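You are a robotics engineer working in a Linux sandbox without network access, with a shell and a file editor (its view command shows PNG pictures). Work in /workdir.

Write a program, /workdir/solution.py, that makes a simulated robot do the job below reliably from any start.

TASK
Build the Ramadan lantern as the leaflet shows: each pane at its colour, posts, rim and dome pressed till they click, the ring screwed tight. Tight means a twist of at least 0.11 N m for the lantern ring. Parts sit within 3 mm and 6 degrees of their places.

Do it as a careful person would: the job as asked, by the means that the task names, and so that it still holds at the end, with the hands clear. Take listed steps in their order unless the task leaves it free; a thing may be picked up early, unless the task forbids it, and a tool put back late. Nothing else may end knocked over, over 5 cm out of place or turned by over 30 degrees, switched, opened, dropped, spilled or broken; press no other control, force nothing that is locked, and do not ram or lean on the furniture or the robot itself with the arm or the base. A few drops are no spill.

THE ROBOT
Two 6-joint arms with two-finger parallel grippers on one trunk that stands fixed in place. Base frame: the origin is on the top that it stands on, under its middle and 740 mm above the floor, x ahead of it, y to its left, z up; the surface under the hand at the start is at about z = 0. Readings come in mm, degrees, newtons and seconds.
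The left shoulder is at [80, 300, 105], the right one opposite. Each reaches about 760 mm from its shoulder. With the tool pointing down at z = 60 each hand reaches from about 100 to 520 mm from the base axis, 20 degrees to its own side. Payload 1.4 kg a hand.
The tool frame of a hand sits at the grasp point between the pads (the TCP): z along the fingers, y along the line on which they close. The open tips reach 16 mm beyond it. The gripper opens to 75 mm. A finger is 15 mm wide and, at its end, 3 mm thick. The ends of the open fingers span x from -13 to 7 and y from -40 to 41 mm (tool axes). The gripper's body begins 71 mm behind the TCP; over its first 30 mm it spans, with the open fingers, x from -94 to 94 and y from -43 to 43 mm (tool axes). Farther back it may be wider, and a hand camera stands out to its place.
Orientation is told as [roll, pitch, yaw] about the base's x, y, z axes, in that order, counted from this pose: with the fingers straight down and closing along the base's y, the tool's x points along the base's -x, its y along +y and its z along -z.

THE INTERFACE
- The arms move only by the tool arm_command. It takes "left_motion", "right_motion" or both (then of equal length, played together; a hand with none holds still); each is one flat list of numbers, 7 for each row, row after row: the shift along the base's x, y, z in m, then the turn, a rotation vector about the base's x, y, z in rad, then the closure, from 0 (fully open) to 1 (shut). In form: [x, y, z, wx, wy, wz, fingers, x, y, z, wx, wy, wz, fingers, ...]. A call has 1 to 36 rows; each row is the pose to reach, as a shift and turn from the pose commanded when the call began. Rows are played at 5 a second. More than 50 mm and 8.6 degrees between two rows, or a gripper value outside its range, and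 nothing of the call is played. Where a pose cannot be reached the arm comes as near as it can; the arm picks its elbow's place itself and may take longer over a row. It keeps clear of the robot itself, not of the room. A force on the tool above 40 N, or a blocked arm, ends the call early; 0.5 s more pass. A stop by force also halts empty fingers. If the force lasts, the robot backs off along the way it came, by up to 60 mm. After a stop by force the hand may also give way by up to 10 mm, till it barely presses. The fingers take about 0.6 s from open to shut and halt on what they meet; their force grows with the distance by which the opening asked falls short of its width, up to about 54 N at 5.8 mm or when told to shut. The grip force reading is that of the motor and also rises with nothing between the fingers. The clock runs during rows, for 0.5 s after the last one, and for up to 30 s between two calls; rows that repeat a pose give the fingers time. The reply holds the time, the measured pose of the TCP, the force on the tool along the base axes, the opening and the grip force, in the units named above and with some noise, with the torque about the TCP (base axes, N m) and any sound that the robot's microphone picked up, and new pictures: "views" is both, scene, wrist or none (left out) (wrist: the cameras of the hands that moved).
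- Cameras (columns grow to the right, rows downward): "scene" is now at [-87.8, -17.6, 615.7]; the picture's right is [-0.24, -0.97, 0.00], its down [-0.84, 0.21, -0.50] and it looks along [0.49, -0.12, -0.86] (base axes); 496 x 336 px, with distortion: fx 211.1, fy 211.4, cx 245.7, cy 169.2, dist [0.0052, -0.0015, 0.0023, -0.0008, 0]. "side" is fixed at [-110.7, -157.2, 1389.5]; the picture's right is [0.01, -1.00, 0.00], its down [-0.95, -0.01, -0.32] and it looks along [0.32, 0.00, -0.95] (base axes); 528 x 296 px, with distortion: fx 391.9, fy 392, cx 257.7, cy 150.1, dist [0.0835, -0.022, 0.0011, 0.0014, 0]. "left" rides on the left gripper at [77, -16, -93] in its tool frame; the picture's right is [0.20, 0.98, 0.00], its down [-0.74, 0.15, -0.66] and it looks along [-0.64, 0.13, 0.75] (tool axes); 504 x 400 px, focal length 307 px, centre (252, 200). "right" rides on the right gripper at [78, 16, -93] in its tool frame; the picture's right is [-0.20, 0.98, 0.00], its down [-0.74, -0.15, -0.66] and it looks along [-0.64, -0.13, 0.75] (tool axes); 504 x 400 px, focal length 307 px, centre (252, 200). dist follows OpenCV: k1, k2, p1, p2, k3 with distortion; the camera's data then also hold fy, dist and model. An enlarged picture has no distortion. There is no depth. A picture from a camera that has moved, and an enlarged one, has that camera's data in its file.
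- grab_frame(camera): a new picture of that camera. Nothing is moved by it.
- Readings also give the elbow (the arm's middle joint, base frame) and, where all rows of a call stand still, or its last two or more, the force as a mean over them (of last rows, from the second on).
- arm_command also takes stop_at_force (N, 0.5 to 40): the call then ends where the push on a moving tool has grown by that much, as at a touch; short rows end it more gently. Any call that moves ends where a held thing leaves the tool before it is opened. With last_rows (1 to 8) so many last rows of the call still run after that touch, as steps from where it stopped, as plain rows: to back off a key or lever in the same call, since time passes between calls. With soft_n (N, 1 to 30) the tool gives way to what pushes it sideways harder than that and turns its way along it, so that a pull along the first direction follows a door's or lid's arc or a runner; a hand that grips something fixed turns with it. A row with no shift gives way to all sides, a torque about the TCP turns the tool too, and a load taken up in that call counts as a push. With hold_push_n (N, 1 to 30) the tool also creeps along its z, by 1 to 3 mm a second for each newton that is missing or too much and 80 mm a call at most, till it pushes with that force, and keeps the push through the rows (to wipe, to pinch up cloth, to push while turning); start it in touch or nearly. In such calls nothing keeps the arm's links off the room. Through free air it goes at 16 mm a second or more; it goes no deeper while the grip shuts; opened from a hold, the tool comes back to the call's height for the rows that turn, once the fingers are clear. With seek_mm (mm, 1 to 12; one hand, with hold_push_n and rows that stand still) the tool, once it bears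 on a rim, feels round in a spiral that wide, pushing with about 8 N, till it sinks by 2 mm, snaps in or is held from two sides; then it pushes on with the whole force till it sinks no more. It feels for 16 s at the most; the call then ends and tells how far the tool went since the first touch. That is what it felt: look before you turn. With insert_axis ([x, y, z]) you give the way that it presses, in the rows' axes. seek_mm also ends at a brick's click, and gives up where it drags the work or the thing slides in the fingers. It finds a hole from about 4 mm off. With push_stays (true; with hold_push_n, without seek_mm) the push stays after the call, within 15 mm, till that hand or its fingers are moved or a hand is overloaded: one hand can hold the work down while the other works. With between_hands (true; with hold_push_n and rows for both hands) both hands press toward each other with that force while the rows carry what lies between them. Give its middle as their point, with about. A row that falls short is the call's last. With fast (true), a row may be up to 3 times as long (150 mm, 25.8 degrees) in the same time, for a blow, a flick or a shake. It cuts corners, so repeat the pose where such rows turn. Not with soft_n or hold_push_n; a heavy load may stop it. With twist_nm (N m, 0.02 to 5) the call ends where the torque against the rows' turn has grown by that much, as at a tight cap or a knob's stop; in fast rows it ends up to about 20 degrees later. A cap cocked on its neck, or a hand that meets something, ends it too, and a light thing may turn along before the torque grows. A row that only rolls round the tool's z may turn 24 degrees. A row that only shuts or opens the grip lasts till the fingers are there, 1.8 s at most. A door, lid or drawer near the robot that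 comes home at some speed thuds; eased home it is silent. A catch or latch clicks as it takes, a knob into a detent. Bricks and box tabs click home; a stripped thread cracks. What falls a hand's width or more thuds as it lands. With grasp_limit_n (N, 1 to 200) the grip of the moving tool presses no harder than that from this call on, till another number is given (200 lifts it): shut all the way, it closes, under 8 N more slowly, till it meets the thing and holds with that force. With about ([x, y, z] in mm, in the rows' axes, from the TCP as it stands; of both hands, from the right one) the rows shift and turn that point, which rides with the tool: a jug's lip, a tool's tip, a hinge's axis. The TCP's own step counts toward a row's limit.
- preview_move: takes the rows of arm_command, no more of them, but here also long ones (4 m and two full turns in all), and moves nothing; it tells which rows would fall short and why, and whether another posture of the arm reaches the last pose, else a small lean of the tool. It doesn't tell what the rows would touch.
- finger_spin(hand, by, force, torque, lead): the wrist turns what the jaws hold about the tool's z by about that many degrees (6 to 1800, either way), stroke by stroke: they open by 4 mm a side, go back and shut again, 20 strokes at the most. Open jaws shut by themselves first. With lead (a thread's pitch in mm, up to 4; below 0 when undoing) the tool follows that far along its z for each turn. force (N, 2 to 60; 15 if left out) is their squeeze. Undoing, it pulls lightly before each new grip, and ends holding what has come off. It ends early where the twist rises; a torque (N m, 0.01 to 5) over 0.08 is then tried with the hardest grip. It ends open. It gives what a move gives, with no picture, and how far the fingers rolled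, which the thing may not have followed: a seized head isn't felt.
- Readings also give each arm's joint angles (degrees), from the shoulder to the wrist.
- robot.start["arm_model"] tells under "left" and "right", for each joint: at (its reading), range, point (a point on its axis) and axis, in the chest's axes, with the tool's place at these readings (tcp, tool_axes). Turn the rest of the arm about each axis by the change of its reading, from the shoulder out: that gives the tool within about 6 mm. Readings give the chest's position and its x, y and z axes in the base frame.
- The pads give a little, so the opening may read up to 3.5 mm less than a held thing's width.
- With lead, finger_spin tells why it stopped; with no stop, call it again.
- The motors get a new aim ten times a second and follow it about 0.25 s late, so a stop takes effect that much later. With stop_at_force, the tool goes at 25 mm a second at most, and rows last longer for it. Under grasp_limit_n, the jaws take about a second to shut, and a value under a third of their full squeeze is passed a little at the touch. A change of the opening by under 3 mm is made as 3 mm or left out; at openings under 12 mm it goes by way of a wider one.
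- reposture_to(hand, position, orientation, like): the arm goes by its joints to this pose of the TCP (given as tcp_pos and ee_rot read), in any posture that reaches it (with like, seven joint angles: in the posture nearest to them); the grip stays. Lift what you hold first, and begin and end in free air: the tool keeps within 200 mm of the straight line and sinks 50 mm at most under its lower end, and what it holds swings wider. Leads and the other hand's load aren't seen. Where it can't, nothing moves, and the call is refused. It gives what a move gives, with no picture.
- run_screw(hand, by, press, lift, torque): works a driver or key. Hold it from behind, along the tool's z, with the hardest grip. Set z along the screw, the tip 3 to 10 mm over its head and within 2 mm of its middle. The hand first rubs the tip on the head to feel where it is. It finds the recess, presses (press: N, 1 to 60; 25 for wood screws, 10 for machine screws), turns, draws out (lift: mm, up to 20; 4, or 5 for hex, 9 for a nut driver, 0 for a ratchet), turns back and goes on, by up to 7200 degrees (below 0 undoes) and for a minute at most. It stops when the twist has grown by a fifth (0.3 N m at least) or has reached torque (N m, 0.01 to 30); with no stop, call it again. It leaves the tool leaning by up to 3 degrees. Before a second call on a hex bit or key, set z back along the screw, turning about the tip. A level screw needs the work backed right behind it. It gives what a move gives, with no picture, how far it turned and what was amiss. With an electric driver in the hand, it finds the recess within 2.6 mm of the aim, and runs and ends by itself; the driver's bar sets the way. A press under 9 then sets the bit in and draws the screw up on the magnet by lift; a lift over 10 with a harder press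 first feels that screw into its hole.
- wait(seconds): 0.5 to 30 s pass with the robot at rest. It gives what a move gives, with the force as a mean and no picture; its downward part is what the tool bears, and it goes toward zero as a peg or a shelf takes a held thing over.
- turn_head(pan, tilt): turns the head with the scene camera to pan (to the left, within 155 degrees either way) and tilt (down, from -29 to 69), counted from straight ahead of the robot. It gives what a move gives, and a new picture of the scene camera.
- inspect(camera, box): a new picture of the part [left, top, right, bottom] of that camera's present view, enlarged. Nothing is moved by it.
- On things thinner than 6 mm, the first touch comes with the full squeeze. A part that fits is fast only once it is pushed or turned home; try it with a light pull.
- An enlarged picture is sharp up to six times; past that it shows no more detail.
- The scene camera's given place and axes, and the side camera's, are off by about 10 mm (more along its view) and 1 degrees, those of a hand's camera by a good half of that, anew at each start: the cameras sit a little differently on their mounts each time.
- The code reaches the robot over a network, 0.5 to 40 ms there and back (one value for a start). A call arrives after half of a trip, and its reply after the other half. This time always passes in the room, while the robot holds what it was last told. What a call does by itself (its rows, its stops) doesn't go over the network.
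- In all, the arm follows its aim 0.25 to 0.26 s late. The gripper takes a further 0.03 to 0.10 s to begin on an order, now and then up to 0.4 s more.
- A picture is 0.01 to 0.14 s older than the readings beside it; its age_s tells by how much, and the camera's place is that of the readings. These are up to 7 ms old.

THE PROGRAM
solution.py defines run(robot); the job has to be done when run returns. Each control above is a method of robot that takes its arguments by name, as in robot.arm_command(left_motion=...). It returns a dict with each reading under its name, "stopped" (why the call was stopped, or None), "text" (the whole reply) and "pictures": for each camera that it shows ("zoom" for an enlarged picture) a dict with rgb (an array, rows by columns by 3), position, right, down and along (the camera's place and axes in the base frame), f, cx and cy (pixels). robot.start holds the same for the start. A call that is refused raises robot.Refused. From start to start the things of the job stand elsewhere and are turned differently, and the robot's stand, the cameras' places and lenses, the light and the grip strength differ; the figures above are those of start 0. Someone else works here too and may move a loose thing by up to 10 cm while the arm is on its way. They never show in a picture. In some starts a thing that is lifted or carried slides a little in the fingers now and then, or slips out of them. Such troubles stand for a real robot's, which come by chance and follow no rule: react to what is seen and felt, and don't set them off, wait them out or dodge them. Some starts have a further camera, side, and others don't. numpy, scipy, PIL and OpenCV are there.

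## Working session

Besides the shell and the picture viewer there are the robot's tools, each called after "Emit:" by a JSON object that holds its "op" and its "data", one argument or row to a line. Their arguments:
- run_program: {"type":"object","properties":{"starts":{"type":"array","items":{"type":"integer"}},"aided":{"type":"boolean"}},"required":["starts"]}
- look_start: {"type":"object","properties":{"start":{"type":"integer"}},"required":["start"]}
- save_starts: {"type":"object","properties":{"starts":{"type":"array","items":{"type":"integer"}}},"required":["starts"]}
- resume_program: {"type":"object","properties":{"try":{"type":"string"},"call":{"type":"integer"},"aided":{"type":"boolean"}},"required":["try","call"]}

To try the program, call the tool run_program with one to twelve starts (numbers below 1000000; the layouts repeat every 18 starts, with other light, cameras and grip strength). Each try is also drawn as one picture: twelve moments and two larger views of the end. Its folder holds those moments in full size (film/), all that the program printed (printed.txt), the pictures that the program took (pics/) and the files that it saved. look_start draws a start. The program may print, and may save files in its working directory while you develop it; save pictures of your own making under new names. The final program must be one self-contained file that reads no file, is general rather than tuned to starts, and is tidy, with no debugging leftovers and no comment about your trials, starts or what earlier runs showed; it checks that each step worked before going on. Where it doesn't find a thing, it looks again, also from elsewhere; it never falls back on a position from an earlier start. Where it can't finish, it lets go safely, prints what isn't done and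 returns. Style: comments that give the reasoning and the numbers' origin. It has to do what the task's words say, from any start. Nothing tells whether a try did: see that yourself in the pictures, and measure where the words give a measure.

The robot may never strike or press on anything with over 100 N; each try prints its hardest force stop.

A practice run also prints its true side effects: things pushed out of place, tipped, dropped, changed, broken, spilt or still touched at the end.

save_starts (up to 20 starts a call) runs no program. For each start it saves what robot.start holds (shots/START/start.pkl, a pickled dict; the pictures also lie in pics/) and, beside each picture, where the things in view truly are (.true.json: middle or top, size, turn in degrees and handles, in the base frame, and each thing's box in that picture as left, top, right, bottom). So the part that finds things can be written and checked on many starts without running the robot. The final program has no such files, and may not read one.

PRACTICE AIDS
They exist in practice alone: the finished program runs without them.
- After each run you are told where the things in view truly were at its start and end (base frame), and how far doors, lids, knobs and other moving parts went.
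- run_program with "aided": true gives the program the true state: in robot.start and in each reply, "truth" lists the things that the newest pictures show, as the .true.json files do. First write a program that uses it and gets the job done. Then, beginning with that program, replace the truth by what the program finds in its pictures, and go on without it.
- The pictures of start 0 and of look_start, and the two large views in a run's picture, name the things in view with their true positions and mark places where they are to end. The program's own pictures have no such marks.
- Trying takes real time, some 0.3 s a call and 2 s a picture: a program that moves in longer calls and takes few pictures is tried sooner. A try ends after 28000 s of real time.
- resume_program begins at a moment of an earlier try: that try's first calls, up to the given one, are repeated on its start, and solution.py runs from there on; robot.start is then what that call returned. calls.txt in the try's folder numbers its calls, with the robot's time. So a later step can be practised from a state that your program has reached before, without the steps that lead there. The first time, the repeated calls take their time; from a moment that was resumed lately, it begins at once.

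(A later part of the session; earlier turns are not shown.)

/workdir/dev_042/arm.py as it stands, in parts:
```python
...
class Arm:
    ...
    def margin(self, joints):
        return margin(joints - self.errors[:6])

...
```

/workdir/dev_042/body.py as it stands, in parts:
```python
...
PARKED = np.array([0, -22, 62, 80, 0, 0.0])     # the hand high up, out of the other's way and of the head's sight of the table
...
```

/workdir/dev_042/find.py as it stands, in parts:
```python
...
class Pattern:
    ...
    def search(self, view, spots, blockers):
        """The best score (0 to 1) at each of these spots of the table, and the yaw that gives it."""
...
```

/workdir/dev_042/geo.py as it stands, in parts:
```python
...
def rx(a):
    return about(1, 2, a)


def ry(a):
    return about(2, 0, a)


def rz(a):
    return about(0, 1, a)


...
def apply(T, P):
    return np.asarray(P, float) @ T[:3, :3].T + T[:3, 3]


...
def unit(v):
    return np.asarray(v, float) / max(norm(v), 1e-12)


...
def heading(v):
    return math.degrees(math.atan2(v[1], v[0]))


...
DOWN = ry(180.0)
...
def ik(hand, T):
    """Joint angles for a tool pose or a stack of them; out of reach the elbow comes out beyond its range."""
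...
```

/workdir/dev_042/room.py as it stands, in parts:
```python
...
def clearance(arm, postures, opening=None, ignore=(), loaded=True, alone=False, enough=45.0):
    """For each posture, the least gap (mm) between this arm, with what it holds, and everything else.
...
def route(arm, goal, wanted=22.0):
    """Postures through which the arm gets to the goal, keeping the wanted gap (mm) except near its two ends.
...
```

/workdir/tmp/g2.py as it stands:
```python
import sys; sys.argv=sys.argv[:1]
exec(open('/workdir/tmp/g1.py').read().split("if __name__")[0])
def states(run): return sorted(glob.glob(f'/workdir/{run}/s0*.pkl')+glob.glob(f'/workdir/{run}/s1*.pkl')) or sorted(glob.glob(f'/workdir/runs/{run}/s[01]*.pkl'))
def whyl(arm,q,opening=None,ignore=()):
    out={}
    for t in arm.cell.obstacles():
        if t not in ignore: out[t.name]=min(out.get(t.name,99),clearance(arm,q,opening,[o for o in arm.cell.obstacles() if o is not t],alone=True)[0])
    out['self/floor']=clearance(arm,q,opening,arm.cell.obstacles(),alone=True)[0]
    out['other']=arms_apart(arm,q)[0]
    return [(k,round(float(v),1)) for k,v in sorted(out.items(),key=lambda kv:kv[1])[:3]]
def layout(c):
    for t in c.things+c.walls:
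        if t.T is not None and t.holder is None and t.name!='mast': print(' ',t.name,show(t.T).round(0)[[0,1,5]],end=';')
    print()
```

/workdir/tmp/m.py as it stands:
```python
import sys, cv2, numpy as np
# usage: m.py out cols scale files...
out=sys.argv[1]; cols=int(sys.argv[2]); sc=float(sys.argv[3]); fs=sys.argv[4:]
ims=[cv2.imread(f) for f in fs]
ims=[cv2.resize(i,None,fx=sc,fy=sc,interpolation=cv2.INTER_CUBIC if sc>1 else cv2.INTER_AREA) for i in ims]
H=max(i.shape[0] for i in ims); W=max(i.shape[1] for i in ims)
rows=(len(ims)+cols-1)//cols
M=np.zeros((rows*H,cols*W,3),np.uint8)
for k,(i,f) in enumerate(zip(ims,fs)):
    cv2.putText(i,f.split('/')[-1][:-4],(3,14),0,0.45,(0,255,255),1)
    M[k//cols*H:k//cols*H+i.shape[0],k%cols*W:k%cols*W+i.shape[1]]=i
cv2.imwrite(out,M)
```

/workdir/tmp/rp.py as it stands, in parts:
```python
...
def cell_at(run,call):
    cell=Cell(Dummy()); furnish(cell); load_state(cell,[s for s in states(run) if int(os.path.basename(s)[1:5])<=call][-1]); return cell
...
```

```bash
cd /workdir/runs/042_start73 && python ../../tmp/m.py /workdir/tmp/a.png 3 0.8 v414.jpg v415.jpg v416.jpg v417.jpg v418.jpg v419.jpg v420.jpg v421.jpg v422.jpg; sed -n 1225,1240p log.txt | cut -c1-150; grep -E '^ *(99[3-7]) ' calls.txt | cut -c1-150
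```

```text
c982 see scene ring [378 25.2 14.5 -101.8 -0.1 -102.6] [4.7 -1.6 2 0.2 -2.7 -0.6] 0.28 49 #429@982
c982 candidate ring 0.43 0.28 49 
c983 see scene ring [444.9 27 15.1 -102.1 -0.1 57.7] [4.7 -2.1 1.2 -0.1 -2.8 -0.7] 0.30 43 #430@983
c983 candidate ring 0.32 0.30 43 
c984 see scene ring [355.9 35.7 14.9 -101.9 -0 -100.8] [1.4 -2.2 3 0.1 -3.4 -0.8] 0.46 54 #431@984
c984 candidate ring 0.19 0.46 54 
c986 route 22.00 100 4 3 
c988 route 22.00 100 3 3 
c990 route 22.00 100 4 3 
c994 route 22.00 400 65 5 
c996   TEXT ['heard: thud'] 
c997 route 22.00 100 13 3 
c1000 route 22.00 100 2 3 
c1002 route 22.00 100 26 4 
c1007 TROUBLE ring the ring is nowhere to be seen locate:1404 < recover:1917 
c1007 ===== set_part ring 4 1537.70 
993 1496.3 s arm_command
994 1496.4 s inspect
995 1502.9 s arm_command
996 1507.6 s arm_command
997 1507.6 s inspect
```

View /workdir/tmp/a.png

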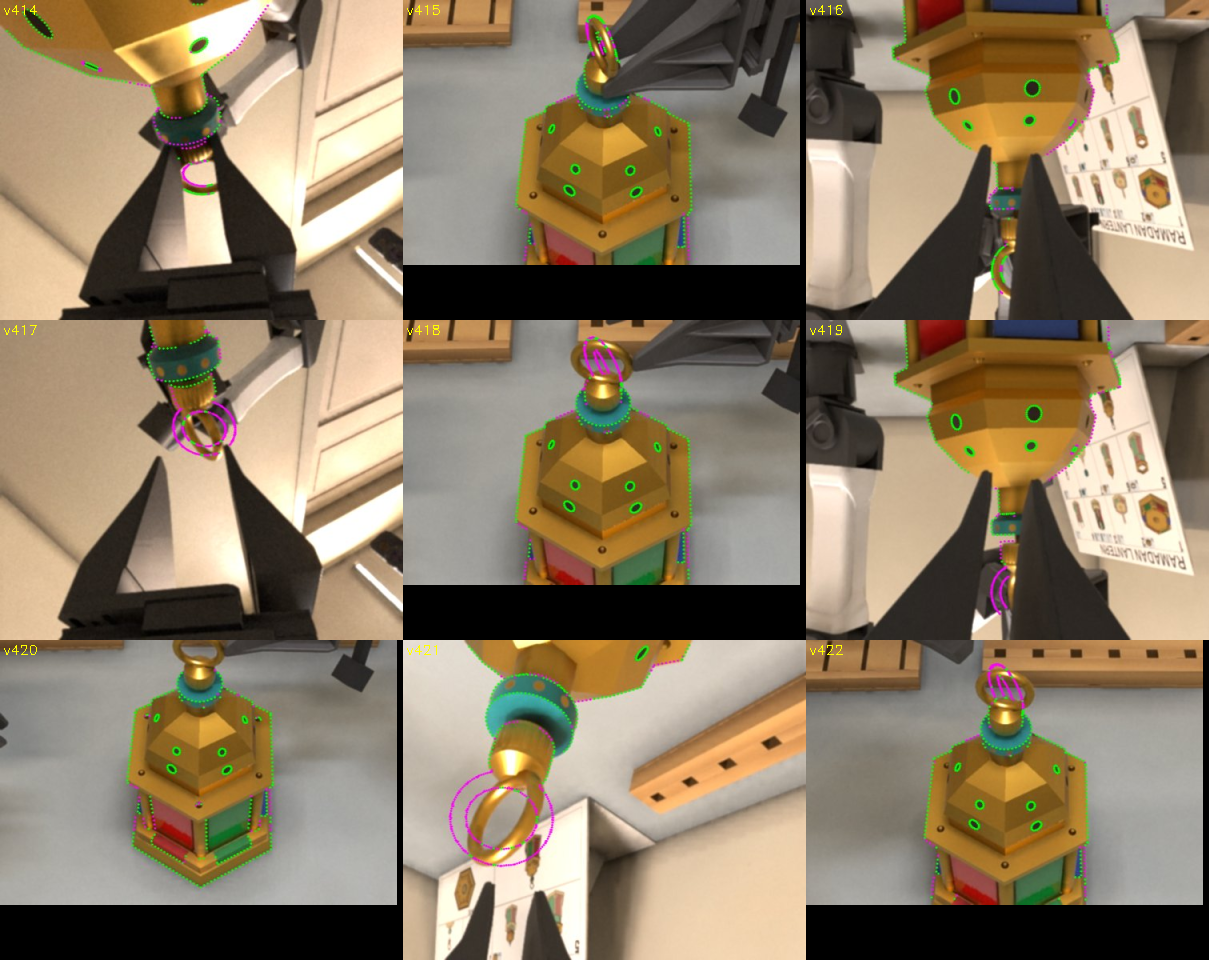

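```bash
cd /workdir && for s in 76 86 89; do echo == $s; awk '/survey_room base 0/,/survey_table/' runs/042_start$s/log.txt | grep -v -E 'candidate|route' | cut -c1-130 | head -24; done
```

```text
== 76
c2 ===== survey_room base 0 3.90 
c15 see scene leaflet [433.6 -420.4 -16.9 -0.3 -0.5 -0.4] [17.3 -10.9 -16.9 -0.3 -0.5 -4.2] 1.00 206 #1@15
c15 wall 0.00 540.00 34.33 
c15 wall 90.00 408.00 62.89 
c15 wall -91.00 690.00 23.48 
c16 see scene base [320.2 -133.9 -17.3 0.1 0.1 174.8] [-12.3 1 -17.3 0.1 0.1 -1.] 0.99 320 #2@16
c17 calib scene base [320.2 -133.9 -17.3 0.1 0 174.7] 0.99 275 [311.8 -132.8 174.7] #3@17
c17 TROUBLE base the left hand cannot be calibrated calibrate_arm:1214 < calibrate:1225 < survey_room:2438 < guarded:2584 
c17 ===== survey_room base 1 12.10 
c19 see right base [312 -131.9 -16.1 3.2 -1.6 177.4] [-0.1 -1 -16.1 3.2 -1.6 2.7] 0.92 333 #4@19
c31 see scene leaflet [426.2 -419.8 -0.5 -0.2 -0.5 -0.5] [2.9 -4.9 -0.5 -0.2 -0.5 1.3] 1.00 196 #5@31
c31 wall -1.00 550.00 33.86 
c31 wall 90.00 420.00 64.94 
c31 wall -90.00 712.00 25.18 
c32 see scene base [312 -132.7 -0.1 0.1 -0 -65.2] [0.67 -0.31 -0.13 0.15 -0.05 0.43] 0.99 320 #6@32
c33 calib scene base [312 -132.8 -0.1 0 -0 -65.2] 1.00 281 [311.6 -132.9 -65.2] #7@33
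c37 calib left base [311.8 -124 13.8 -0.9 -1.9 -65.] 0.97 304 [313.1 -121.8 -64.6] #8@37
c40 calib left base [298.1 -129.3 1.8 -0.6 -0.9 -64.9] 0.99 352 [313.2 -122.9 -65.2] #9@40
c42 calib left base [312.9 -125.2 0.7 -0.1 0 -65.2] 0.96 307 [311.9 -122.6 -65.1] #10@42
c44 calib left base [311.5 -120 -3.9 0 0.1 -65.1] 0.99 410 [310.9 -121 -65.] #11@44
c48 calib right base [308.3 -129 -18.3 -3.4 -1.9 -62.7] 0.91 295 [318 -116.7 -64.] #12@48
c50 calib right base [326.4 -116.1 -3.9 -0.2 0.4 -63.7] 0.88 273 [324 -110.8 -63.4] #13@50
c52 calib right base [321.9 -113.8 -3.2 -0.8 -0.1 -63.4] 0.92 339 [323.8 -110.6 -63.5] #14@52
c54 calib right base [320.7 -109.1 -0.1 0.1 0.6 -63.5] 0.91 387 [323.7 -111.4 -63.4] #15@54
== 86
c2 ===== survey_room base 0 4.00 
c15 see scene leaflet [404.3 -424.8 -2.3 -0.6 0.2 -0.7] [-3.2 0.9 -2.3 -0.5 0.3 -3.] 0.98 198 #1@15
c15 wall -1.00 522.00 38.63 
c15 wall 90.00 412.00 73.05 
c15 wall -91.00 712.00 12.15 
c16 see scene base [267.8 -143 -1.9 0.1 -0.8 -153.3] [-0.3 -0.96 -1.93 0.07 -0.76 -0.73] 0.99 339 #2@16
c17 calib scene base [267.5 -142.9 -1.6 0.1 -0.8 -153.3] 0.99 308 [275 -138 -153.3] #3@17
c17 TROUBLE base the left hand cannot be calibrated calibrate_arm:1214 < calibrate:1225 < survey_room:2438 < guarded:2584 
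c17 ===== survey_room base 1 12.60 
c19 see right base [305.3 -126.1 4.2 -0.2 2.6 -154.2] [-32.4 2.9 4.2 -0.2 2.6 -0.9] 0.96 331 #4@19
c31 see scene leaflet [411.4 -419.7 -1.3 -0.1 -0.4 -0.7] [-3.9 -5.8 -1.3 -0.1 -0.4 2.] 0.98 194 #5@31
c31 wall -1.00 536.00 36.74 
c31 wall 90.00 420.00 70.94 
c31 wall -90.00 710.00 12.86 
c32 see scene base [275.2 -138.1 -0.3 -0 0 -33.3] [-1.67 1.13 -0.28 -0.01 0.03 0.24] 0.99 339 #6@32
c33 calib scene base [275 -138 -0 -0 0 -33.3] 0.99 309 [275.1 -138.1 -33.3] #7@33
c37 calib left base [290.6 -117.4 -14.6 1.1 3.5 -31.1] 0.96 302 [289.3 -137 -33.4] #8@37
c39 calib left base [288 -142.5 5.4 -1.7 -1.1 -33.6] 0.97 325 [294.5 -135.5 -34.1] #9@39
c41 calib left base [292.9 -132.5 -4.4 0.2 0.4 -34.1] 0.96 343 [293.7 -130.8 -34.] #10@41
c43 calib left base [291.9 -127.7 -2 0 -0.3 -34.2] 0.94 352 [291.8 -129.2 -33.8] #11@43
c47 calib right base [306.2 -119.1 7.7 3.1 -0.5 -34.2] 0.96 298 [286.5 -131.9 -34.5] #12@47
c49 calib right base [286 -139.8 -4.5 -0.9 -0.5 -34.6] 0.98 320 [280.1 -136 -35.2] #13@49
c51 calib right base [279.5 -132.2 1 0.6 1.1 -35.3] 0.98 299 [281.8 -136.7 -34.8] #14@51
c53 calib right base [280.2 -137.7 -1.1 -0.1 0.4 -34.9] 0.97 395 [281.8 -137.2 -34.8] #15@53
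== 89
c2 ===== survey_room base 0 3.90 
c15 see scene leaflet [457.2 -436.2 -11.1 -0.3 -0.8 -1.] [9.9 -5.3 -11.1 -0.3 -0.8 1.1] 0.92 193 #1@15
c15 wall 0.00 570.00 35.72 
c15 wall 91.00 412.00 68.19 
c15 wall -90.00 694.00 7.77 
c16 see scene base [345.2 -128.9 -12.6 0.4 -0 -100.1] [-0.7 9.2 -12.6 0.4 -0 -0.2] 0.96 330 #2@16
c17 calib scene base [345.2 -128.9 -12.6 0.2 -0 -100.1] 0.96 277 [336.3 -128.1 -100.1] #3@17
c17 TROUBLE base the left hand cannot be calibrated calibrate_arm:1214 < calibrate:1225 < survey_room:2438 < guarded:2584 
c17 ===== survey_room base 1 12.10 
c19 see right base [329.6 -122.9 -7.5 -0.5 -0.1 -99.] [-3.9 -7.5 -7.5 -0.5 -0.1 1.2] 0.98 354 #4@19
c31 see scene leaflet [448.3 -435.2 0.9 -0.2 -0.5 -1.] [0.9 -4.5 0.9 -0.2 -0.5 0.8] 0.82 167 #5@31
c31 wall 0.00 572.00 39.67 
c31 wall 90.00 428.00 67.26 
c31 wall -90.00 706.00 8.98 
c32 see scene base [336.5 -128.1 -0.2 0.2 -0 -100.1] [0.06 0.52 -0.18 0.18 -0.01 -0.46] 0.95 330 #6@32
c33 calib scene base [336.3 -128.1 -0 0 0 -100.2] 0.96 285 [336.4 -128.3 -100.2] #7@33
c36 calib left base [323.5 -134.8 2.4 2.4 -0.4 -101.4] 0.94 298 [318.3 -124 -99.7] #8@36
c38 calib left base [318.6 -123.6 2.6 -0.5 0.3 -99.7] 0.95 318 [318.9 -127.5 -99.7] #9@38
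c40 calib left base [317.8 -130.7 3.4 -0.3 -0.5 -99.7] 0.98 302 [318.7 -126.1 -99.8] #10@40
c42 calib left base [317.6 -123.7 -3 -0 -0.2 -100.1] 0.88 338 [317.7 -124 -99.6] #11@42
c46 calib right base [329.9 -120 -7.4 -0.4 0.1 -99.] 0.97 303 [317.7 -124 -99.6] #12@46
c48 calib right base [315.9 -121.9 -1.8 -0.9 0.5 -99.5] 0.92 298 [318.3 -123.6 -99.6] #13@48
c50 calib right base [316.7 -123.5 0.3 0 0.2 -99.6] 0.89 273 [317.9 -124 -99.6] #14@50
c52 calib right base [315.5 -127.2 -0.9 -0.5 -0.4 -99.4] 0.98 392 [317.8 -124 -99.6] #15@52
```

```bash
cd /workdir && grep -H -E ' (marks|panes) ' runs/042_*/log.txt | sed 's/runs.042_start//; s/.log.txt//' | cut -c1-150
```

```text
73:c103 marks [0.81 0.95 0.95 0.93 0.95 0.93] [0 1 2 0 1 2] [0 0 0 0 0 0.1] 
73:c104 panes [0.71 0.59 0.56 0.63 0.86 0.91] [2 2 1 1 0 0] [0.14 0.13 0 0 0 0.] [2 5 1 4 0 3] 
76:c144 marks [0.54 0.94 0.85 0.25 0.8 0.95] [2 0 1 2 0 1] [0.02 0 0 0.17 0 0.] 
76:c144 TROUBLE base the base's colour marks cannot be read read_marks:1452 < survey_table:2454 < guarded:2584 
76:c177 marks [0.95 0.95 0.95 0.95 0.95 0.95] [2 0 1 2 0 1] [0 0 0 0 0 0.] 
76:c178 panes [0.8 0.58 0.49 0.51 0.76 0.83] [2 2 1 1 0 0] [0.12 0.14 0 0 0 0.] [0 3 2 5 1 4] 
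77:c102 marks [0.95 0.9 0.95 0.95 0.95 0.95] [0 1 2 0 1 2] [0 0 0 0 0 0.] 
77:c103 panes [0.64 0.54 0.56 0.65 0.91 0.94] [2 2 1 1 0 0] [0.18 0.18 0 0 0 0.] [2 5 1 4 0 3] 
79:c103 marks [0.38 0.82 0.01 0.07 0.88 0.33] [2 0 1 0 0 1] [0.03 0 0 0.03 0 0.03] 
79:c103 TROUBLE base the base's colour marks cannot be read read_marks:1452 < survey_table:2454 < guarded:2584 
79:c125 marks [0.95 0.95 0.95 0.95 0.95 0.95] [2 0 1 2 0 1] [0 0 0 0 0 0.] 
79:c126 panes [0.65 0.55 0.59 0.72 0.92 0.94] [2 2 1 1 0 0] [0.21 0.17 0 0 0 0.] [0 3 2 5 1 4] 
80:c107 marks [0.95 0.95 0.95 0.95 0.95 0.95] [2 0 1 2 0 1] [0 0 0 0 0 0.] 
80:c108 panes [0.61 0.56 0.57 0.68 0.88 0.92] [2 2 1 1 0 0] [0.18 0.18 0 0 0 0.] [0 3 2 5 1 4] 
82:c105 marks [0.95 0.33 0.64 0.95 0.61 0.91] [0 1 2 0 1 2] [0 0 0.07 0 0.01 0.02] 
82:c106 panes [0.7 0.46 0.55 0.63 0.84 0.9] [2 2 1 1 0 0] [0.14 0.15 0 0 0 0.] [2 5 1 4 0 3] 
83:c102 marks [0.82 0.68 0.95 0.65 0.44 0.95] [0 1 2 0 1 2] [0 0 0.01 0 0 0.] 
83:c103 panes [0.83 0.62 0.55 0.58 0.78 0.88] [2 2 1 1 0 0] [0.1 0.11 0 0 0 0.] [2 5 1 4 0 3] 
85:c104 marks [0.62 0.25 0.83 0.38 0 0.88] [0 1 2 0 1 2] [0.02 0.05 0.04 0 0 0.06] 
85:c104 TROUBLE base the base's colour marks cannot be read read_marks:1452 < survey_table:2454 < guarded:2584 
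85:c125 marks [0.95 0.95 0.95 0.95 0.95 0.95] [0 1 2 0 1 2] [0 0 0.04 0 0 0.03] 
85:c126 panes [0.78 0.67 0.74 0.84 0.98 0.99] [2 2 1 1 0 0] [0.29 0.33 0.01 0 0 0.] [2 5 1 4 0 3] 
86:c119 marks [0.95 0.95 0.95 0.95 0.95 0.95] [2 0 1 2 0 1] [0 0 0 0 0 0.] 
86:c120 panes [0.85 0.59 0.51 0.56 0.74 0.85] [2 2 1 1 0 0] [0.11 0.12 0 0 0 0.] [0 3 2 5 1 4] 
87:c101 marks [0.8 0.95 0.66 0.58 0.95 0.95] [0 1 2 0 1 2] [0 0 0.1 0 0 0.03] 
87:c102 panes [0.99 0.99 0.99 0.99 0.99 0.99] [2 2 1 1 0 0] [0.21 0.25 0.09 0 0 0.] [2 5 1 4 0 3] 
88:c103 marks [0.95 0.49 0.7 0.95 0.73 0.92] [1 2 0 1 2 0] [0 0.09 0 0 0.02 0.] 
88:c104 panes [0.65 0.54 0.6 0.7 0.91 0.95] [2 2 1 1 0 0] [0.18 0.17 0 0 0 0.] [1 4 0 3 2 5] 
89:c119 marks [0.95 0.95 0.95 0.95 0.83 0.95] [2 0 1 2 0 1] [0 0 0 0.07 0 0.] 
89:c120 panes [0.67 0.56 0.55 0.62 0.85 0.91] [2 2 1 1 0 0] [0.16 0.15 0 0 0 0.] [0 3 2 5 1 4] 
```

```bash
cd /workdir && cat > tmp/l6.py <<'E'
exec(open('/workdir/tmp/g2.py').read())
for run in ('042_start76','042_start86','042_start89'):
    cell=cell_at(run,19); layout(cell); arm=cell.left; thing=cell.base; arm.q=PARKED.copy(); cell.right.q=PARKED.copy()
    chance = np.random.default_rng(1); target=apply(thing.T,thing.middle); count=500; turns=70; tilts=(0,55); distances=(115+thing.radius,325+thing.radius)
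    toward = heading(target - arm.shoulder)
    T = rz(toward + chance.uniform(-turns, turns, count)) @ ry(-chance.uniform(*tilts, count)) @ rx(chance.uniform(-0.3, 0.3, count) * turns) @ DOWN
    ahead = apply(arm.mount, chance.uniform(*distances, (count, 1)) * unit((0, -0.3, 1)))
    T[:, :3, 3] = target - np.einsum('nij,nj->ni', T[:, :3, :3], ahead)
    P = ik(arm.hand, T); P=P[arm.margin(P)>5]; room=clearance(arm,P,alone=True); print(len(P),np.sort(room)[-8:].round(),(room>2).sum())
    for k in np.argsort(-room)[:4]: print(P[k].round(),whyl(arm,P[k]))
    print('parked',whyl(arm,PARKED))
    try: print(len(route(arm,P[np.argmax(room)])))
    except Trouble as e: print(e)
E
python tmp/l6.py
```

```text
  base [ 312. -132.  177.];  leaflet [ 414. -406.   -0.];  stand [ 414. -406.   -0.];  wall [536.   0.   0.];  wall [  0. 404.  90.];  wall [ -12. -686.  -91.];
330 [37. 39. 39. 42. 42. 45. 45. 45.] 50
[-56.  19.  63.  81.  -2. -69.] [('mast', 45.0), ('base', 45.0), ('leaflet', 45.0)]
[-55.  17.  70.  74.  -8.  25.] [('mast', 45.0), ('base', 45.0), ('leaflet', 45.0)]
[-63.  24.  61.  79.   3.   3.] [('mast', 45.0), ('base', 45.0), ('leaflet', 45.0)]
[-58.  11.  72.  77.   0. -55.] [('wall', 41.6), ('mast', 45.0), ('base', 45.0)]
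parked [('wall', -3.3), ('mast', 45.0), ('base', 45.0)]
the left arm finds no free way
  base [ 305. -126. -154.];  leaflet [ 402. -421.   -1.];  stand [ 402. -421.   -1.];  wall [518.  -9.  -1.];  wall [  0. 408.  90.];  wall [ -12. -708.  -91.];
308 [43. 43. 43. 44. 44. 45. 45. 45.] 65
[-58.  11.  67.  82.   0. -55.] [('mast', 45.0), ('base', 45.0), ('leaflet', 45.0)]
[-60.  14.  72.  74.  -1. -14.] [('mast', 45.0), ('base', 45.0), ('leaflet', 45.0)]
[-56.  17.  66.  78.  -8.  24.] [('mast', 45.0), ('base', 45.0), ('leaflet', 45.0)]
[-66.  11.  79.  69.   7. -40.] [('mast', 45.0), ('base', 45.0), ('leaflet', 45.0)]
parked [('wall', 0.7), ('mast', 45.0), ('base', 45.0)]
the left arm finds no free way
  base [ 330. -123.  -99.];  leaflet [ 443. -426.   -1.];  stand [ 443. -426.   -1.];  wall [566.   0.   0.];  wall [ -7. 408.  91.];  wall [   0. -690.  -90.];
316 [40. 44. 45. 45. 45. 45. 45. 45.] 56
[-73.   8.  74.  80.  16. -10.] [('mast', 45.0), ('base', 45.0), ('leaflet', 45.0)]
[-56.  12.  68.  80.   0. -55.] [('mast', 45.0), ('base', 45.0), ('leaflet', 45.0)]
[-61.  26.  56.  82.   3.   3.] [('mast', 45.0), ('base', 45.0), ('leaflet', 45.0)]
[-58.  15.  73.  72.  -1. -14.] [('mast', 45.0), ('base', 45.0), ('leaflet', 45.0)]
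parked [('wall', 1.0), ('mast', 45.0), ('base', 45.0)]
the left arm finds no free way
```

```bash
cd /workdir && for s in 83 87; do echo == $s; awk '/set_base base 0/,/set_part candle/' runs/042_start$s/log.txt | grep -v -E 'candidate|route|see scene (candle|rim|dome|crown|ring)|calib' | cut -c1-150 | head -52; done; python - <<'E'
import re
for s in (83,87):
  last=None
  for l in open(f'/workdir/runs/042_start{s}/truth.txt'):
    c=int(l.split()[0]); m=re.search(r"\('lantern base', ([^)]*), \[154",l)
    if c<260 and m and m.group(1)!=last: last=m.group(1); print(s,c,last)
E
```

```text
== 83
c103 ===== set_base base 0 177.40 
c104 see scene base [295.1 -117.5 -0.3 -0.1 -0.2 -127.4] [-1.5 -4.1 -0.3 -0.1 -0.2 0.6] 1.00 327 #40@104
c109 site [230 30 0 0 0 -117.8] [297.4 -121.1 0 0 0 -128.] 
c109 ===== shift rim 0 177.40 
c111 see right rim [264.8 92.8 2.6 0.6 -0.3 62.] [1.2 2.2 2.6 0.6 -0.3 0.3] 0.88 264 #46@111
c111 grasp rim right [4.1 36 24.5 180 10 180.] [66.7 42.4 67.7 59.5 -0.3 -4.7] 
c113 see right rim [264.8 92.9 2.7 0.6 -0.2 62.1] [0.01 0.04 0.1 0.01 0.07 0.16] 1.00 307 #47@113
c115 see right rim [264.7 94 3.2 0.6 -0.4 62.] [0.96 0.58 0.55 -0.02 -0.17 -0.13] 0.99 370 #48@115
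c116 at grasp [-0.26 0.42 -0.14 -0.1 -0.22 0.15] 
c117 closed 2.30 59.30 
c118 lifted 2.30 
c124 see right rim [157.2 -560.5 1.7 -1.9 0.1 -60.7] [-0.9 -2.7 1.7 -1.9 0.1 -0.7] 1.00 322 #49@124
c124 slide base right 25.77 [297.4 -121.1 0 0 0 -128.] [230 30 0 0 0 -117.8] 
c126 see right base [295.6 -116.6 -0.6 -0 -0.3 -127.3] [-2.4 -4.3 -0.6 -0 -0.3 0.7] 0.98 376 #50@126
c126 grasp base right [2.2 -36.4 38.2 180 8 -0.] [45.3 9.3 113.9 49.2 1 7.3] 
c128 see right base [295.7 -115 0.1 -0.1 0.2 -127.1] [-1.33 -0.87 0.71 -0.06 0.47 0.2] 0.82 353 #51@128
c130 see right base [296.3 -114.6 0.3 -0.1 0.2 -127.2] [-0.68 0.2 0.19 -0.01 -0.03 -0.08] 0.82 379 #52@130
c132 at grasp [-0.88 -0.77 -1.84 -0.05 -0.11 -0.32] 
c133 closed 52.40 59.10 
c133 drag [296.3 -114.6 0.3 -0.1 0.2 -127.2] 159.05 5.00 0.00 52.40 [0.7 -0.5 -0.8] 
c134 drag [285.3 -90.7 2.9 0.5 0.2 -127.1] 132.76 7.13 0.13 50.90 [1 -4.8 -1.1] 
c135 drag [272.3 -65.6 5.8 0.2 -0.1 -124.9] 104.53 7.86 0.06 49.40 [2.6 -7.4 -0.4] 
c136 drag [260.1 -38.3 7 0.3 0.2 -122.4] 74.63 6.24 0.07 49.00 [3.3 -8.3 1.] 
c137 drag [248.8 -13.9 7.6 0.3 0.2 -120.3] 47.75 9.04 -0.12 49.00 [2.9 -9.2 2.3] 
c138 drag [233.6 18.3 8.5 -1.2 1.2 -119.1] 12.24 10.33 -0.12 49.40 [3.8 -9.5 1.4] 
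c139 drag [225.2 44.7 9.1 -2.1 2.7 -118.6] 15.49 6.55 0.15 49.40 [2.6 -9.6 1.5] 
c140 drag [231.3 37.1 8.1 -0.6 1.8 -118.5] 7.17 10.91 0.43 49.00 [-2.4 8.6 4.8] 
c144 see right base [231.9 46.6 -1.8 0.3 -0.3 -119.2] [2.4 2.5 -1.8 0.3 -0.3 -0.7] 0.42 156 #53@144
c144 TROUBLE base the base is not where it was dragged slide:2040 < set_base:2124 < guarded:2584 
c144 ===== set_base base 1 258.40 
c147 see left base [226.2 39.4 -0.4 0.2 -0.1 -119.5] [11.4 1 -0.4 0.2 -0.1 -0.9] 0.89 360 #54@147
c148 see scene base [228 39.4 -0.7 0.1 -0.2 -119.3] [-0.86 1.59 -0.32 -0.09 -0.14 0.14] 0.90 285 #55@148
c153 site [226.2 39.4 0 0 0 -117.5] [226.2 39.4 -0.4 0.2 -0.1 -119.5] 
c178 ===== set_part candle 0 332.30 
== 87
c102 ===== set_base base 0 158.30 
c103 see scene base [312.9 -75.5 -0.8 -0.3 -0.3 -48.2] [-3.3 -0.9 -0.8 -0.3 -0.3 0.] 0.96 316 #39@103
c108 site [190 10 0 0 0 -65.9] [315.8 -77.4 0 0 0 -48.3] 
c108 slide base left 25.37 [315.8 -77.4 0 0 0 -48.3] [190 10 0 0 0 -65.9] 
c110 see left base [312.8 -75.8 -0.2 -0.2 0 -48.2] [-3.2 -1.2 -0.2 -0.2 0 0.1] 0.98 364 #45@110
c110 grasp base left [-2.2 36.4 38.2 180 8 180.] [-51.3 44.6 61.6 65.8 0.3 3.1] 
c112 see left base [312 -76 0.1 -0.4 -0.1 -48.3] [-0.38 -0.69 0.37 -0.24 -0.15 -0.16] 0.97 301 #46@112
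c114 see left base [312.5 -75.8 2.1 -0.2 -0.5 -48.1] [0.21 0.55 1.98 0.2 -0.35 0.23] 0.84 360 #47@114
c116 at grasp [-0.29 -0.3 0.32 -0.02 -0.14 0.] 
c117 closed 49.90 56.30 
c117 drag [312.5 -75.8 2.1 -0.2 -0.5 -48.1] 149.57 5.00 0.00 49.90 [0 0.2 -2.] 
c118 drag [294.9 -66.7 2.8 -0.4 -2.2 -49.8] 129.94 2.72 -0.39 49.50 [7.8 -4.8 1.5] 
c119 drag [286.5 -61.1 4.3 0.1 -4 -53.5] 119.92 5.17 -0.23 49.50 [7.4 -4.5 0.5] 
c120 drag [269 -48.7 4.5 -0.2 -2.2 -56.5] 98.41 0.00 -0.45 49.50 [5.7 -3.4 0.] 
c121 drag [270.1 -51.7 6.7 0.7 -6.5 -58.9] 101.08 2.75 -0.30 49.50 [8 -2.1 0.7] 
c122 drag [255.9 -41.3 4.6 0.1 -3 -61.4] 83.46 0.00 -0.41 49.50 [4.1 -0.4 -2.1] 
c123 drag [257.6 -43.5 6.1 1.4 -6.3 -62.2] 86.23 3.02 -0.32 49.10 [7.5 -4.1 1.8] 
c124 drag [245.1 -36.4 4.7 -0.2 -3.7 -63.7] 72.03 0.00 -0.36 49.10 [5.9 -2.2 0.7] 
c125 drag [248.3 -38.2 5.9 1.4 -6.3 -63.7] 75.61 4.81 -0.19 49.10 [8.6 -3.8 1.1] 
c126 drag [232.6 -26.9 4.4 -0 -2.7 -64.3] 56.32 0.04 -0.37 49.50 [5.3 -3.1 0.] 
c131 see left base [234.7 -25.3 1 -0.3 -0.1 -62.6] [-3.5 -0.6 1 -0.3 -0.1 2.1] 0.94 283 #48@131
c131 TROUBLE base the base has not come to its site set_base:2126 < guarded:2584 
c131 ===== set_base base 1 212.00 
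c134 see right base [236.7 -25.6 2.3 0.2 0.2 -62.5] [1.15 1.63 1.34 0.48 0.35 0.1] 0.97 347 #49@134
c135 see scene base [235.3 -25.2 -0.8 -0.2 -0.2 -62.7] [-0.9 -1 -3.1 -0.4 -0.5 -0.1] 0.86 281 #50@135
c140 site [190 10 0 0 0 -65.9] [236.7 -25.6 2.3 0.2 0.2 -62.5] 
c140 slide base left 25.83 [236.7 -25.6 2.3 0.2 0.2 -62.5] [190 10 0 0 0 -65.9] 
c143 see left base [235.4 -26.4 0.1 -0.2 -0 -62.6] [0.1 -1.5 -2.2 -0.3 -0.3 -0.1] 0.96 359 #56@143
c143 grasp base left [-0 36.4 38.4 180 0 180.] [-56.7 34.2 79.8 66 -0.2 -5.9] 
c145 see left base [234.3 -25.4 0.6 -0.3 -0.3 -62.8] [-1.36 -0.57 0.59 -0.13 -0.3 -0.13] 0.93 314 #57@145
c147 see left base [234.8 -26.2 1.8 -0.1 -0.5 -62.7] [0.93 0.16 1.12 0.19 -0.13 0.07] 0.94 405 #58@147
c148 at grasp [-0.27 0.4 -0.27 -0.23 -0.1 -0.12] 
c149 closed 51.50 56.50 
c149 drag [234.8 -26.2 1.8 -0.1 -0.5 -62.7] 57.60 5.00 0.00 51.50 [0 1.2 3.5] 
c150 drag [220.8 -20.8 3.9 -0.6 -3.1 -61.6] 43.56 9.24 -0.29 49.90 [9 -2.5 2.6] 
c151 drag [202.3 -0.5 5.7 0.3 -0.9 -65.6] 16.13 8.97 -0.18 49.50 [5.6 -7.2 0.7] 
c152 drag [190.6 8.9 5.3 0.1 -0.8 -66.9] 2.10 6.39 -0.10 49.10 [8.4 -5.5 4.1] 
c156 see left base [192.7 9.3 -3.4 0 0.3 -66.1] [-2.7 -1.9 -3.4 0 0.3 0.6] 0.26 88 #59@156
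c156 TROUBLE base the base is not where it was dragged slide:2040 < set_base:2124 < guarded:2584 
c156 ===== set_base base 2 254.80 
c158 see left base [190.6 14.3 0.5 -0.4 -0.5 -65.8] [-8.1 -1.8 0.5 -0.4 -0.5 0.8] 0.89 349 #60@158
c159 see scene base [190.5 15.6 -1 -0.1 -0.6 -66.] [-1.3 0.45 -1.45 0.25 -0.1 -0.15] 0.97 279 #61@159
c164 site [190.6 14.3 0 0 0 -65.4] [190.6 14.3 0.5 -0.4 -0.5 -65.8] 
c179 ===== set_part candle 0 321.40 
83 1 [290.0, -122.0, 19.0], -9.0
83 133 [290.0, -122.0, 19.0], -10.0
83 134 [279.0, -101.0, 19.0], -10.0
83 135 [269.0, -77.0, 19.0], -8.0
83 136 [258.0, -49.0, 19.0], -4.0
83 137 [248.0, -24.0, 19.0], -2.0
83 138 [234.0, 8.0, 19.0], -1.0
83 139 [227.0, 34.0, 19.0], -1.0
83 140 [227.0, 36.0, 19.0], -1.0
83 160 [229.0, 133.0, 19.0], 0.0
87 1 [313.0, -78.0, 19.0], -109.0
87 117 [313.0, -79.0, 19.0], -109.0
87 118 [301.0, -69.0, 19.0], -110.0
87 119 [287.0, -59.0, 19.0], -114.0
87 120 [272.0, -49.0, 19.0], -117.0
87 121 [269.0, -48.0, 21.0], -119.0
87 122 [259.0, -43.0, 19.0], -121.0
87 123 [258.0, -43.0, 21.0], -122.0
87 124 [249.0, -37.0, 19.0], -124.0
87 125 [249.0, -37.0, 21.0], -124.0
87 126 [238.0, -29.0, 19.0], -124.0
87 127 [236.0, -27.0, 19.0], -124.0
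87 149 [236.0, -27.0, 19.0], -123.0
87 150 [228.0, -22.0, 19.0], -122.0
87 151 [206.0, 0.0, 19.0], -125.0
87 152 [192.0, 14.0, 19.0], -127.0
```

```bash
cd /workdir && awk '/c153 site/,/set_part (red|green|blue) pane/' runs/042_start83/log.txt | grep -v -E 'candidate|route|see scene (candle|rim|dome|crown|ring)|^c[0-9]+ +(#|far|held|lantern)' | cut -c1-250 | head -32; cat > tmp/moved.py <<'E'
import re,sys,glob,ast,numpy as np
for d in sorted(glob.glob('/workdir/runs/0[34]*_start*')):
    try: L=open(d+'/truth.txt').read().split('\n')
    except: continue
    calls={int(l.split()[0]):l.split()[-1] for l in open(d+'/calls.txt') if l.split() and l.split()[0].isdigit()}
    last={}; out=[]
    for l in L:
        if not l: continue
        c=int(l.split()[0]); T=ast.literal_eval(l[l.index('['):]); names=[t[0] for t in T]
        for n,p,y,s in T:
            if names.count(n)>1 or 'pane' in n and 'rack' not in n or 'post' in n and 'rack' not in n: continue
            if n in last:
                c0,p0=last[n]
                if np.hypot(p[0]-p0[0],p[1]-p0[1])>35 and p[2]==p0[2] and c-c0<=3 and p[2]<60: out.append((c,n[8:],p0[:2],p[:2]))
            last[n]=(c,p)
    if out: print(d[-11:],out[:4])
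E
python tmp/moved.py | cut -c1-220
```

```text
c153 site [226.2 39.4 0 0 0 -117.5] [226.2 39.4 -0.4 0.2 -0.1 -119.5] 
c155 calib scene base [227.9 39.5 -0.6 -0.1 -0.2 -119.3] 0.95 271 [227.9 39.5 -119.3] #61@155
c157 calib left base [227.2 39.9 -0.1 0.2 0.1 -119.4] 0.96 362 [227.5 39.6 -119.4] #62@157
c159 calib left base [224.9 38 -0.7 -0.3 -0.5 -118.6] 0.81 239 [227.9 38.8 -119.4] #63@159
c161 calib left base [235.8 44.3 -15.4 -0.6 3.6 -115.1] 0.30 94 [227.9 38.8 -119.4] #64@161
c163 calib left base [226 20.8 3.6 -4 1 -117.6] 0.13 52 [227.9 38.8 -119.4] #65@163
c165 calib left base [227 13.3 -4.8 1.7 -7.6 -118.5] 0.22 86 [227.9 38.8 -119.4] #66@165
c168 calib right base [232.6 24.7 -10.5 0.6 0.3 -118.9] 0.03 13 [227.9 38.8 -119.4] #67@168
c170 calib right base [237 -51.2 56.7 -7.8 12 -118.9] 0.20 47 [227.9 38.8 -119.4] #68@170
c172 calib right base [231.5 31.3 -4.1 -0.7 1.6 -119.3] 0.10 42 [227.9 38.8 -119.4] #69@172
c174 calib right base [231.5 30.4 -9.3 0.4 0.1 -119.] 0.07 31 [227.9 38.8 -119.4] #70@174
c176 calib right base [233.9 28.1 -9 0.2 0 -119.4] 0.05 19 [227.9 38.8 -119.4] #71@176
c178 calib right base [229.1 33.2 -15.5 -0 -0.5 -119.2] 0.02 8 [227.9 38.8 -119.4] #72@178
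c178 calibrated [2.1 3.8 2.5 5.9 2.8 5.8 4.1 2.9 3.5 8.2 3.3 3.4 17.9 11 15.1 4.6 6.6 4.4 3.4 5.8 3.1 4.8 4.8 5.7 10.5 3.1 2.1 2.9 7.3] [-1.7 4.8 13.3 0.2 0.2 -1.1] [1.5 0.07 -0.84 1.4 -0.25 0.27] [1.11 0.6 -1.34 -1.48 0 0.82] 
c178 ===== set_part candle 0 332.30 
c179 see scene base [229.3 38.4 0.2 -0 0 -122.2] [-0.3 1.4 0.2 -0 0 -2.9] 0.01 3 #73@179
c189 see scene base [228.7 135.1 -1 0.2 -0.2 -118.4] [0.45 0.98 -1.02 0.19 -0.18 -0.96] 0.99 331 #74@189
c196 see left candle [351.5 284.1 -1.2 0.8 0.1 33.7] [1.32 1.74 -1.19 0.76 0.14 0.] 0.93 111 #80@196
c196 grasp candle left [2 0 55 180 0 180.] [5.1 9.3 110.9 60.4 0.6 73.6] 
c198 see left candle [351.5 284.1 -3.4 0.9 -0 78.7] [-0 -0 -2.2 0.3 0.4 -0.] 0.93 124 #81@198
c200 see left candle [351.7 284 -3.1 1 -0.2 78.7] [-0.05 -0.22 0.3 0.08 -0.15 0.] 0.96 196 #82@200
c202 at grasp [0.28 0.52 -0.99 0.2 -0.11 0.03] 
c203 closed 20.90 59.70 
c204 lifted 20.50 
c205 watch 57 110 [0.47 0.79 -0.39] 1.30 1.00 
c215 hover 1.74 [-0.31 -0.5 -0.55 -0.33 -0.04 0.01] 
c216 peck [0 0.] 4.73 [-0.5 -0.7 -4.7 0.1 0.2 -0.2] [0.3 -0.1 -0.4] 
c217 lowered [0.01 0.04 0.69 0.06 0.15 -0.1] [-0.1 0 5.9] 
c222 LEFT candle [-0.59 -0.46 -0.12 -0.01 -0.06 1.56] 0.99 167 
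c222 ===== set_part green pane 0 387.40 
039_start36 [(99, 'base', [262.0, -48.0], [239.0, -21.0]), (100, 'base', [239.0, -21.0], [216.0, 7.0])]
041_start56 [(122, 'base', [239.0, -114.0], [222.0, -80.0])]
041_start65 [(98, 'base', [239.0, -23.0], [227.0, 11.0])]
041_start68 [(96, 'base', [262.0, -83.0], [246.0, -50.0]), (97, 'base', [246.0, -50.0], [227.0, -8.0]), (98, 'base', [227.0, -8.0], [211.0, 30.0])]
042_start73 [(140, 'base', [254.0, -37.0], [233.0, -4.0])]
042_start76 [(214, 'base', [287.0, -81.0], [268.0, -51.0]), (216, 'base', [250.0, -24.0], [227.0, 17.0])]
042_start77 [(128, 'base', [271.0, -156.0], [218.0, -185.0]), (162, 'base', [223.0, -60.0], [224.0, -24.0]), (164, 'base', [226.0, 7.0], [228.0, 46.0])]
042_start80 [(125, 'base', [303.0, -73.0], [278.0, -48.0])]
042_start82 [(125, 'base', [224.0, -61.0], [205.0, -23.0])]
042_start83 [(119, 'rim', [268.0, 88.0], [147.0, -557.0]), (160, 'base', [227.0, 36.0], [229.0, 133.0])]
042_start85 [(158, 'base', [186.0, -53.0], [185.0, -18.0])]
042_start86 [(129, 'rim', [272.0, 106.0], [229.0, 148.0]), (173, 'base', [243.0, -30.0], [227.0, 3.0])]
042_start88 [(137, 'base', [304.0, -95.0], [282.0, -63.0]), (140, 'base', [246.0, -4.0], [227.0, 28.0])]
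```

```bash
cd /workdir && F='candidate|route|see scene (candle|rim|dome|crown|ring|base)|^c[0-9]+ +(#|far|held|lantern)'; awk '/^c5(3[0-9]|4|5|6|7|8|9)/ && length($1)==4' runs/042_start85/log.txt | grep -v -E "$F" | cut -c1-170 | head -40; echo; awk '/set_part ring 0/,/on stud/' runs/042_start87/log.txt | grep -v -E 'candidate|route|^c[0-9]+ +(#|far|held|lantern)' | cut -c1-170 | head -60
```

```text
c530 see right post [408.9 -9.1 -1.4 0.4 1.4 45.] [-0.75 0.35 0.23 0.23 0.5 0.] 1.00 109 #245@530
c532 see right post [409.5 -7.6 0.6 0.5 2.2 45.] [1.42 0.6 1.96 0.11 0.82 -0.] 0.99 121 #246@532
c536 at grasp [0.9 2.3 1.1 0.1 0.1 -0.2] 
c537 closed 2.60 59.90 
c538 lifted 2.60 
c539 watch 66 82 [0.39 -0.81 -0.45] 0.99 1.00 
c549 hover 1.65 [0.59 -0.86 0.7 -0.16 -0.27 -0.13] 
c550 peck [0 0.] -0.97 [12.3 -3.3 1.7 -0.4 -2.2 -0.1] [0.8 0.3 5.2] 
c551 rub 1.60 -2.18 [7.9 -2.8 1.1 -0.6 -2 -0.1] [-1.4 -1.4 -0.1] 
c552 rub 3.20 -0.79 [7.8 -3.4 0.9 -0.4 -2.1 -0.2] [-0.7 -1.4 0.8] 
c559 hover 2.83 [-0.73 0.86 0.03 0.08 0.01 -0.01] 
c560   TEXT ['stopped in row 6 (right hand): the held thing left the tool; the commanded pose is now the measured one'] 
c560 TROUBLE post the right arm fell short: stopped in row 6 (right hand): the held thing left the tool; the commanded pose is now the measured one follow:974 < line:1016
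c560 ===== set_part post 1 814.90 
c567 LEFT post [-0.8 -0 -2.6 0.2 0.4 0.1] 0.00 0 
c579 see left post [307.5 -35.3 3.2 172.5 89.9 52.1] [2.3 3.9 0.1 0.9 0.1 0.] 0.52 58 #259@579
c581 see scene post [302.8 -36.3 5 171.5 90 51.] [0.5 -1.3 4.8 0.2 0 0.] 0.67 41 #261@581
c587 see left post [304.6 -31.7 4.4 177.4 89.9 56.9] [1.1 -2 -0.1 0 0.1 0.] 0.62 73 #266@587
c587 grasp post left [-11.3 0 33.2 -0 90 0.] [-62.8 42.9 70.5 66.6 0.1 -57.7] 
c589 see left post [298.6 -43.1 3.7 -178.9 89.9 60.] [0.7 0.6 12.9 0.7 -0 -0.] 0.65 62 #267@589
c591 see left post [295.6 -47.7 4.4 -177.4 89.7 62.] [-0.7 -0.2 5.5 -0.5 0.2 -0.] 0.73 113 #268@591
c595 at grasp [-0.26 0.52 1.1 -0.06 -0.03 -0.07] 
c596 closed 9.60 60.20 
c597 lifted 9.60 
c598 grasp post right [-4.4 0 107.6 180 30 180.] [35.8 14.1 68.7 66.9 2.4 2.5] 

c803 ===== set_part ring 0 1192.70 
c804 see scene base [190 14.8 -0.6 -0.5 -0.3 -66.2] [-1.8 -2.8 -2 -0.6 -0.7 0.3] 0.73 247 #367@804
c805 see scene ring [385.5 -532.6 13.4 -102 0 48.5] [0.58 -0.01 -0.48 0 -0.84 -0.17] 0.78 21 #368@805
c807 see right ring [377.7 -525.9 15 -102.3 1.2 47.7] [0.3 -3.7 9.3 -0.3 -0.3 1.1] 0.96 272 #369@807
c809 see right ring [378.3 -525.5 14.7 -102.3 1.5 47.8] [0.68 0.38 -0.14 -0.1 -0.15 0.32] 0.96 269 #370@809
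c809 grasp ring right [-0 -10.8 8.4 180 -72 90.] [-33.4 11.2 118.6 20.3 -5.7 -6.9] 
c811 see right ring [376.9 -528.2 13.2 -102.4 1.4 47.4] [-2.8 1.6 -0.4 -0 0.4 0.] 0.96 286 #371@811
c813 see right ring [377.1 -527.9 12.6 -102.4 1.3 47.2] [0.31 0.65 0.19 0.02 0.24 -0.11] 0.99 346 #372@813
c814 at grasp [1.33 -0.04 0.01 0.29 -0.11 -0.02] 
c815 closed 21.10 55.90 
c816 lifted 21.10 
c818   TEXT ['stopped in row 7 (right hand): the held thing left the tool; the commanded pose is now the measured one'] 
c818 TROUBLE ring the right arm fell short: stopped in row 7 (right hand): the held thing left the tool; the commanded pose is now the measured one follow:974 < travel:99
c818 ===== set_part ring 1 1222.60 
c830 see scene ring [381 -485.4 16.5 -101.5 -1.4 -157.2] [-0.1 -2.8 -2 0.4 3.6 -0.6] 0.81 211 #373@830
c831 see scene base [190 14.9 -0.5 -0.5 -0.2 -66.2] [-1.9 -2.7 -2 -0.5 -0.6 0.2] 0.85 333 #374@831
c832 see scene ring [383.4 -488.4 13.5 -101.8 -0.5 -157.3] [0.08 -0.16 0.05 0.15 0.24 -0.43] 0.68 173 #375@832
c834 see right ring [376 -482.9 14 -101.8 -3 -156.4] [4.7 0.9 -7.8 0.2 -0.2 -3.1] 0.87 286 #376@834
c836 see right ring [376.2 -482.3 14.1 -101.9 -4 -156.2] [-0.39 -0.01 -0.49 -0.07 0.04 -1.01] 0.87 282 #377@836
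c836 grasp ring right [-0 -10.3 1.9 0 63 90.] [-28.7 23 99.2 48 -12.3 -35.9] 
c838 see right ring [377.3 -481.5 13.1 -102.3 -4.5 -156.1] [-1.41 0.99 -0.02 -0.39 0.03 -0.5] 0.85 286 #378@838
c840 see right ring [377.7 -480.8 13.4 -102.7 -4.4 -156.2] [-0.57 -0.25 -0.54 -0.42 0.08 0.08] 0.91 368 #379@840
c842 at grasp [-1.7 0.6 -3 -0.2 -0.2 0.2] 
c843 closed 21.10 55.80 
c844 lifted 21.10 
c845   TEXT ['stopped in row 13 (right hand): the held thing left the tool; the commanded pose is now the measured one'] 
c845 TROUBLE ring the right arm fell short: stopped in row 13 (right hand): the held thing left the tool; the commanded pose is now the measured one follow:974 < travel:9
c845 ===== set_part ring 2 1251.30 
c857 see scene ring [267.7 -424.3 17.3 -102 -0.8 -111.9] [-0.7 -3.3 -3.9 -0 -1.9 -1.2] 0.58 173 #380@857
c858 see scene base [190 14.9 -0.5 -0.5 -0.2 -66.2] [-1.9 -2.7 -2 -0.6 -0.6 0.2] 0.85 333 #381@858
c859 see scene ring [268.6 -427.7 14.8 -101.9 -0.3 -109.1] [0.9 -1.2 -1.5 0.1 -2.7 -0.9] 0.56 166 #382@859
c861 see right ring [264.3 -425.9 15.1 -102 -0.5 -108.1] [0.9 -0.5 -6.1 -0 -3.6 -1.2] 0.67 228 #383@861
c861 grasp ring right [-0 -12.5 8.5 -90 90 0.] [-27.8 20.1 107.4 64.3 -2.4 9.4] 
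c863 see right ring [263.2 -426.4 15.5 -102.5 -0.5 -107.4] [0.79 -0.15 -0.95 -0.43 -0.66 -0.2] 0.69 224 #384@863
c865 see right ring [263.3 -426.6 16.1 -103 -0.2 -105.5] [0.13 -0.67 -0.03 -0.55 -1.93 -0.15] 0.64 233 #385@865
c867 at grasp [2.6 0.5 0.4 -0.1 0.4 0.2] 
c868 closed 20.70 56.10 
c869 lifted 20.70 
c869 range 50.00 90.00 
c871 watch 0 73 [0.57 0.03 -0.82] 1.54 0.92 
c882 hover 3.92 [0.33 0.39 0.54 0.1 0.02 -0.27] 
c888 hover 3.96 [-0.35 1.05 1.82 0.4 0.09 0.24] 
c894 hover 2.24 [0.78 -0.35 1.24 0.11 -0.64 -0.3] 
c898 on stud [1.2 -1 12.8 -1.5 -1.8 0.8] [0 0 5.5] 
```

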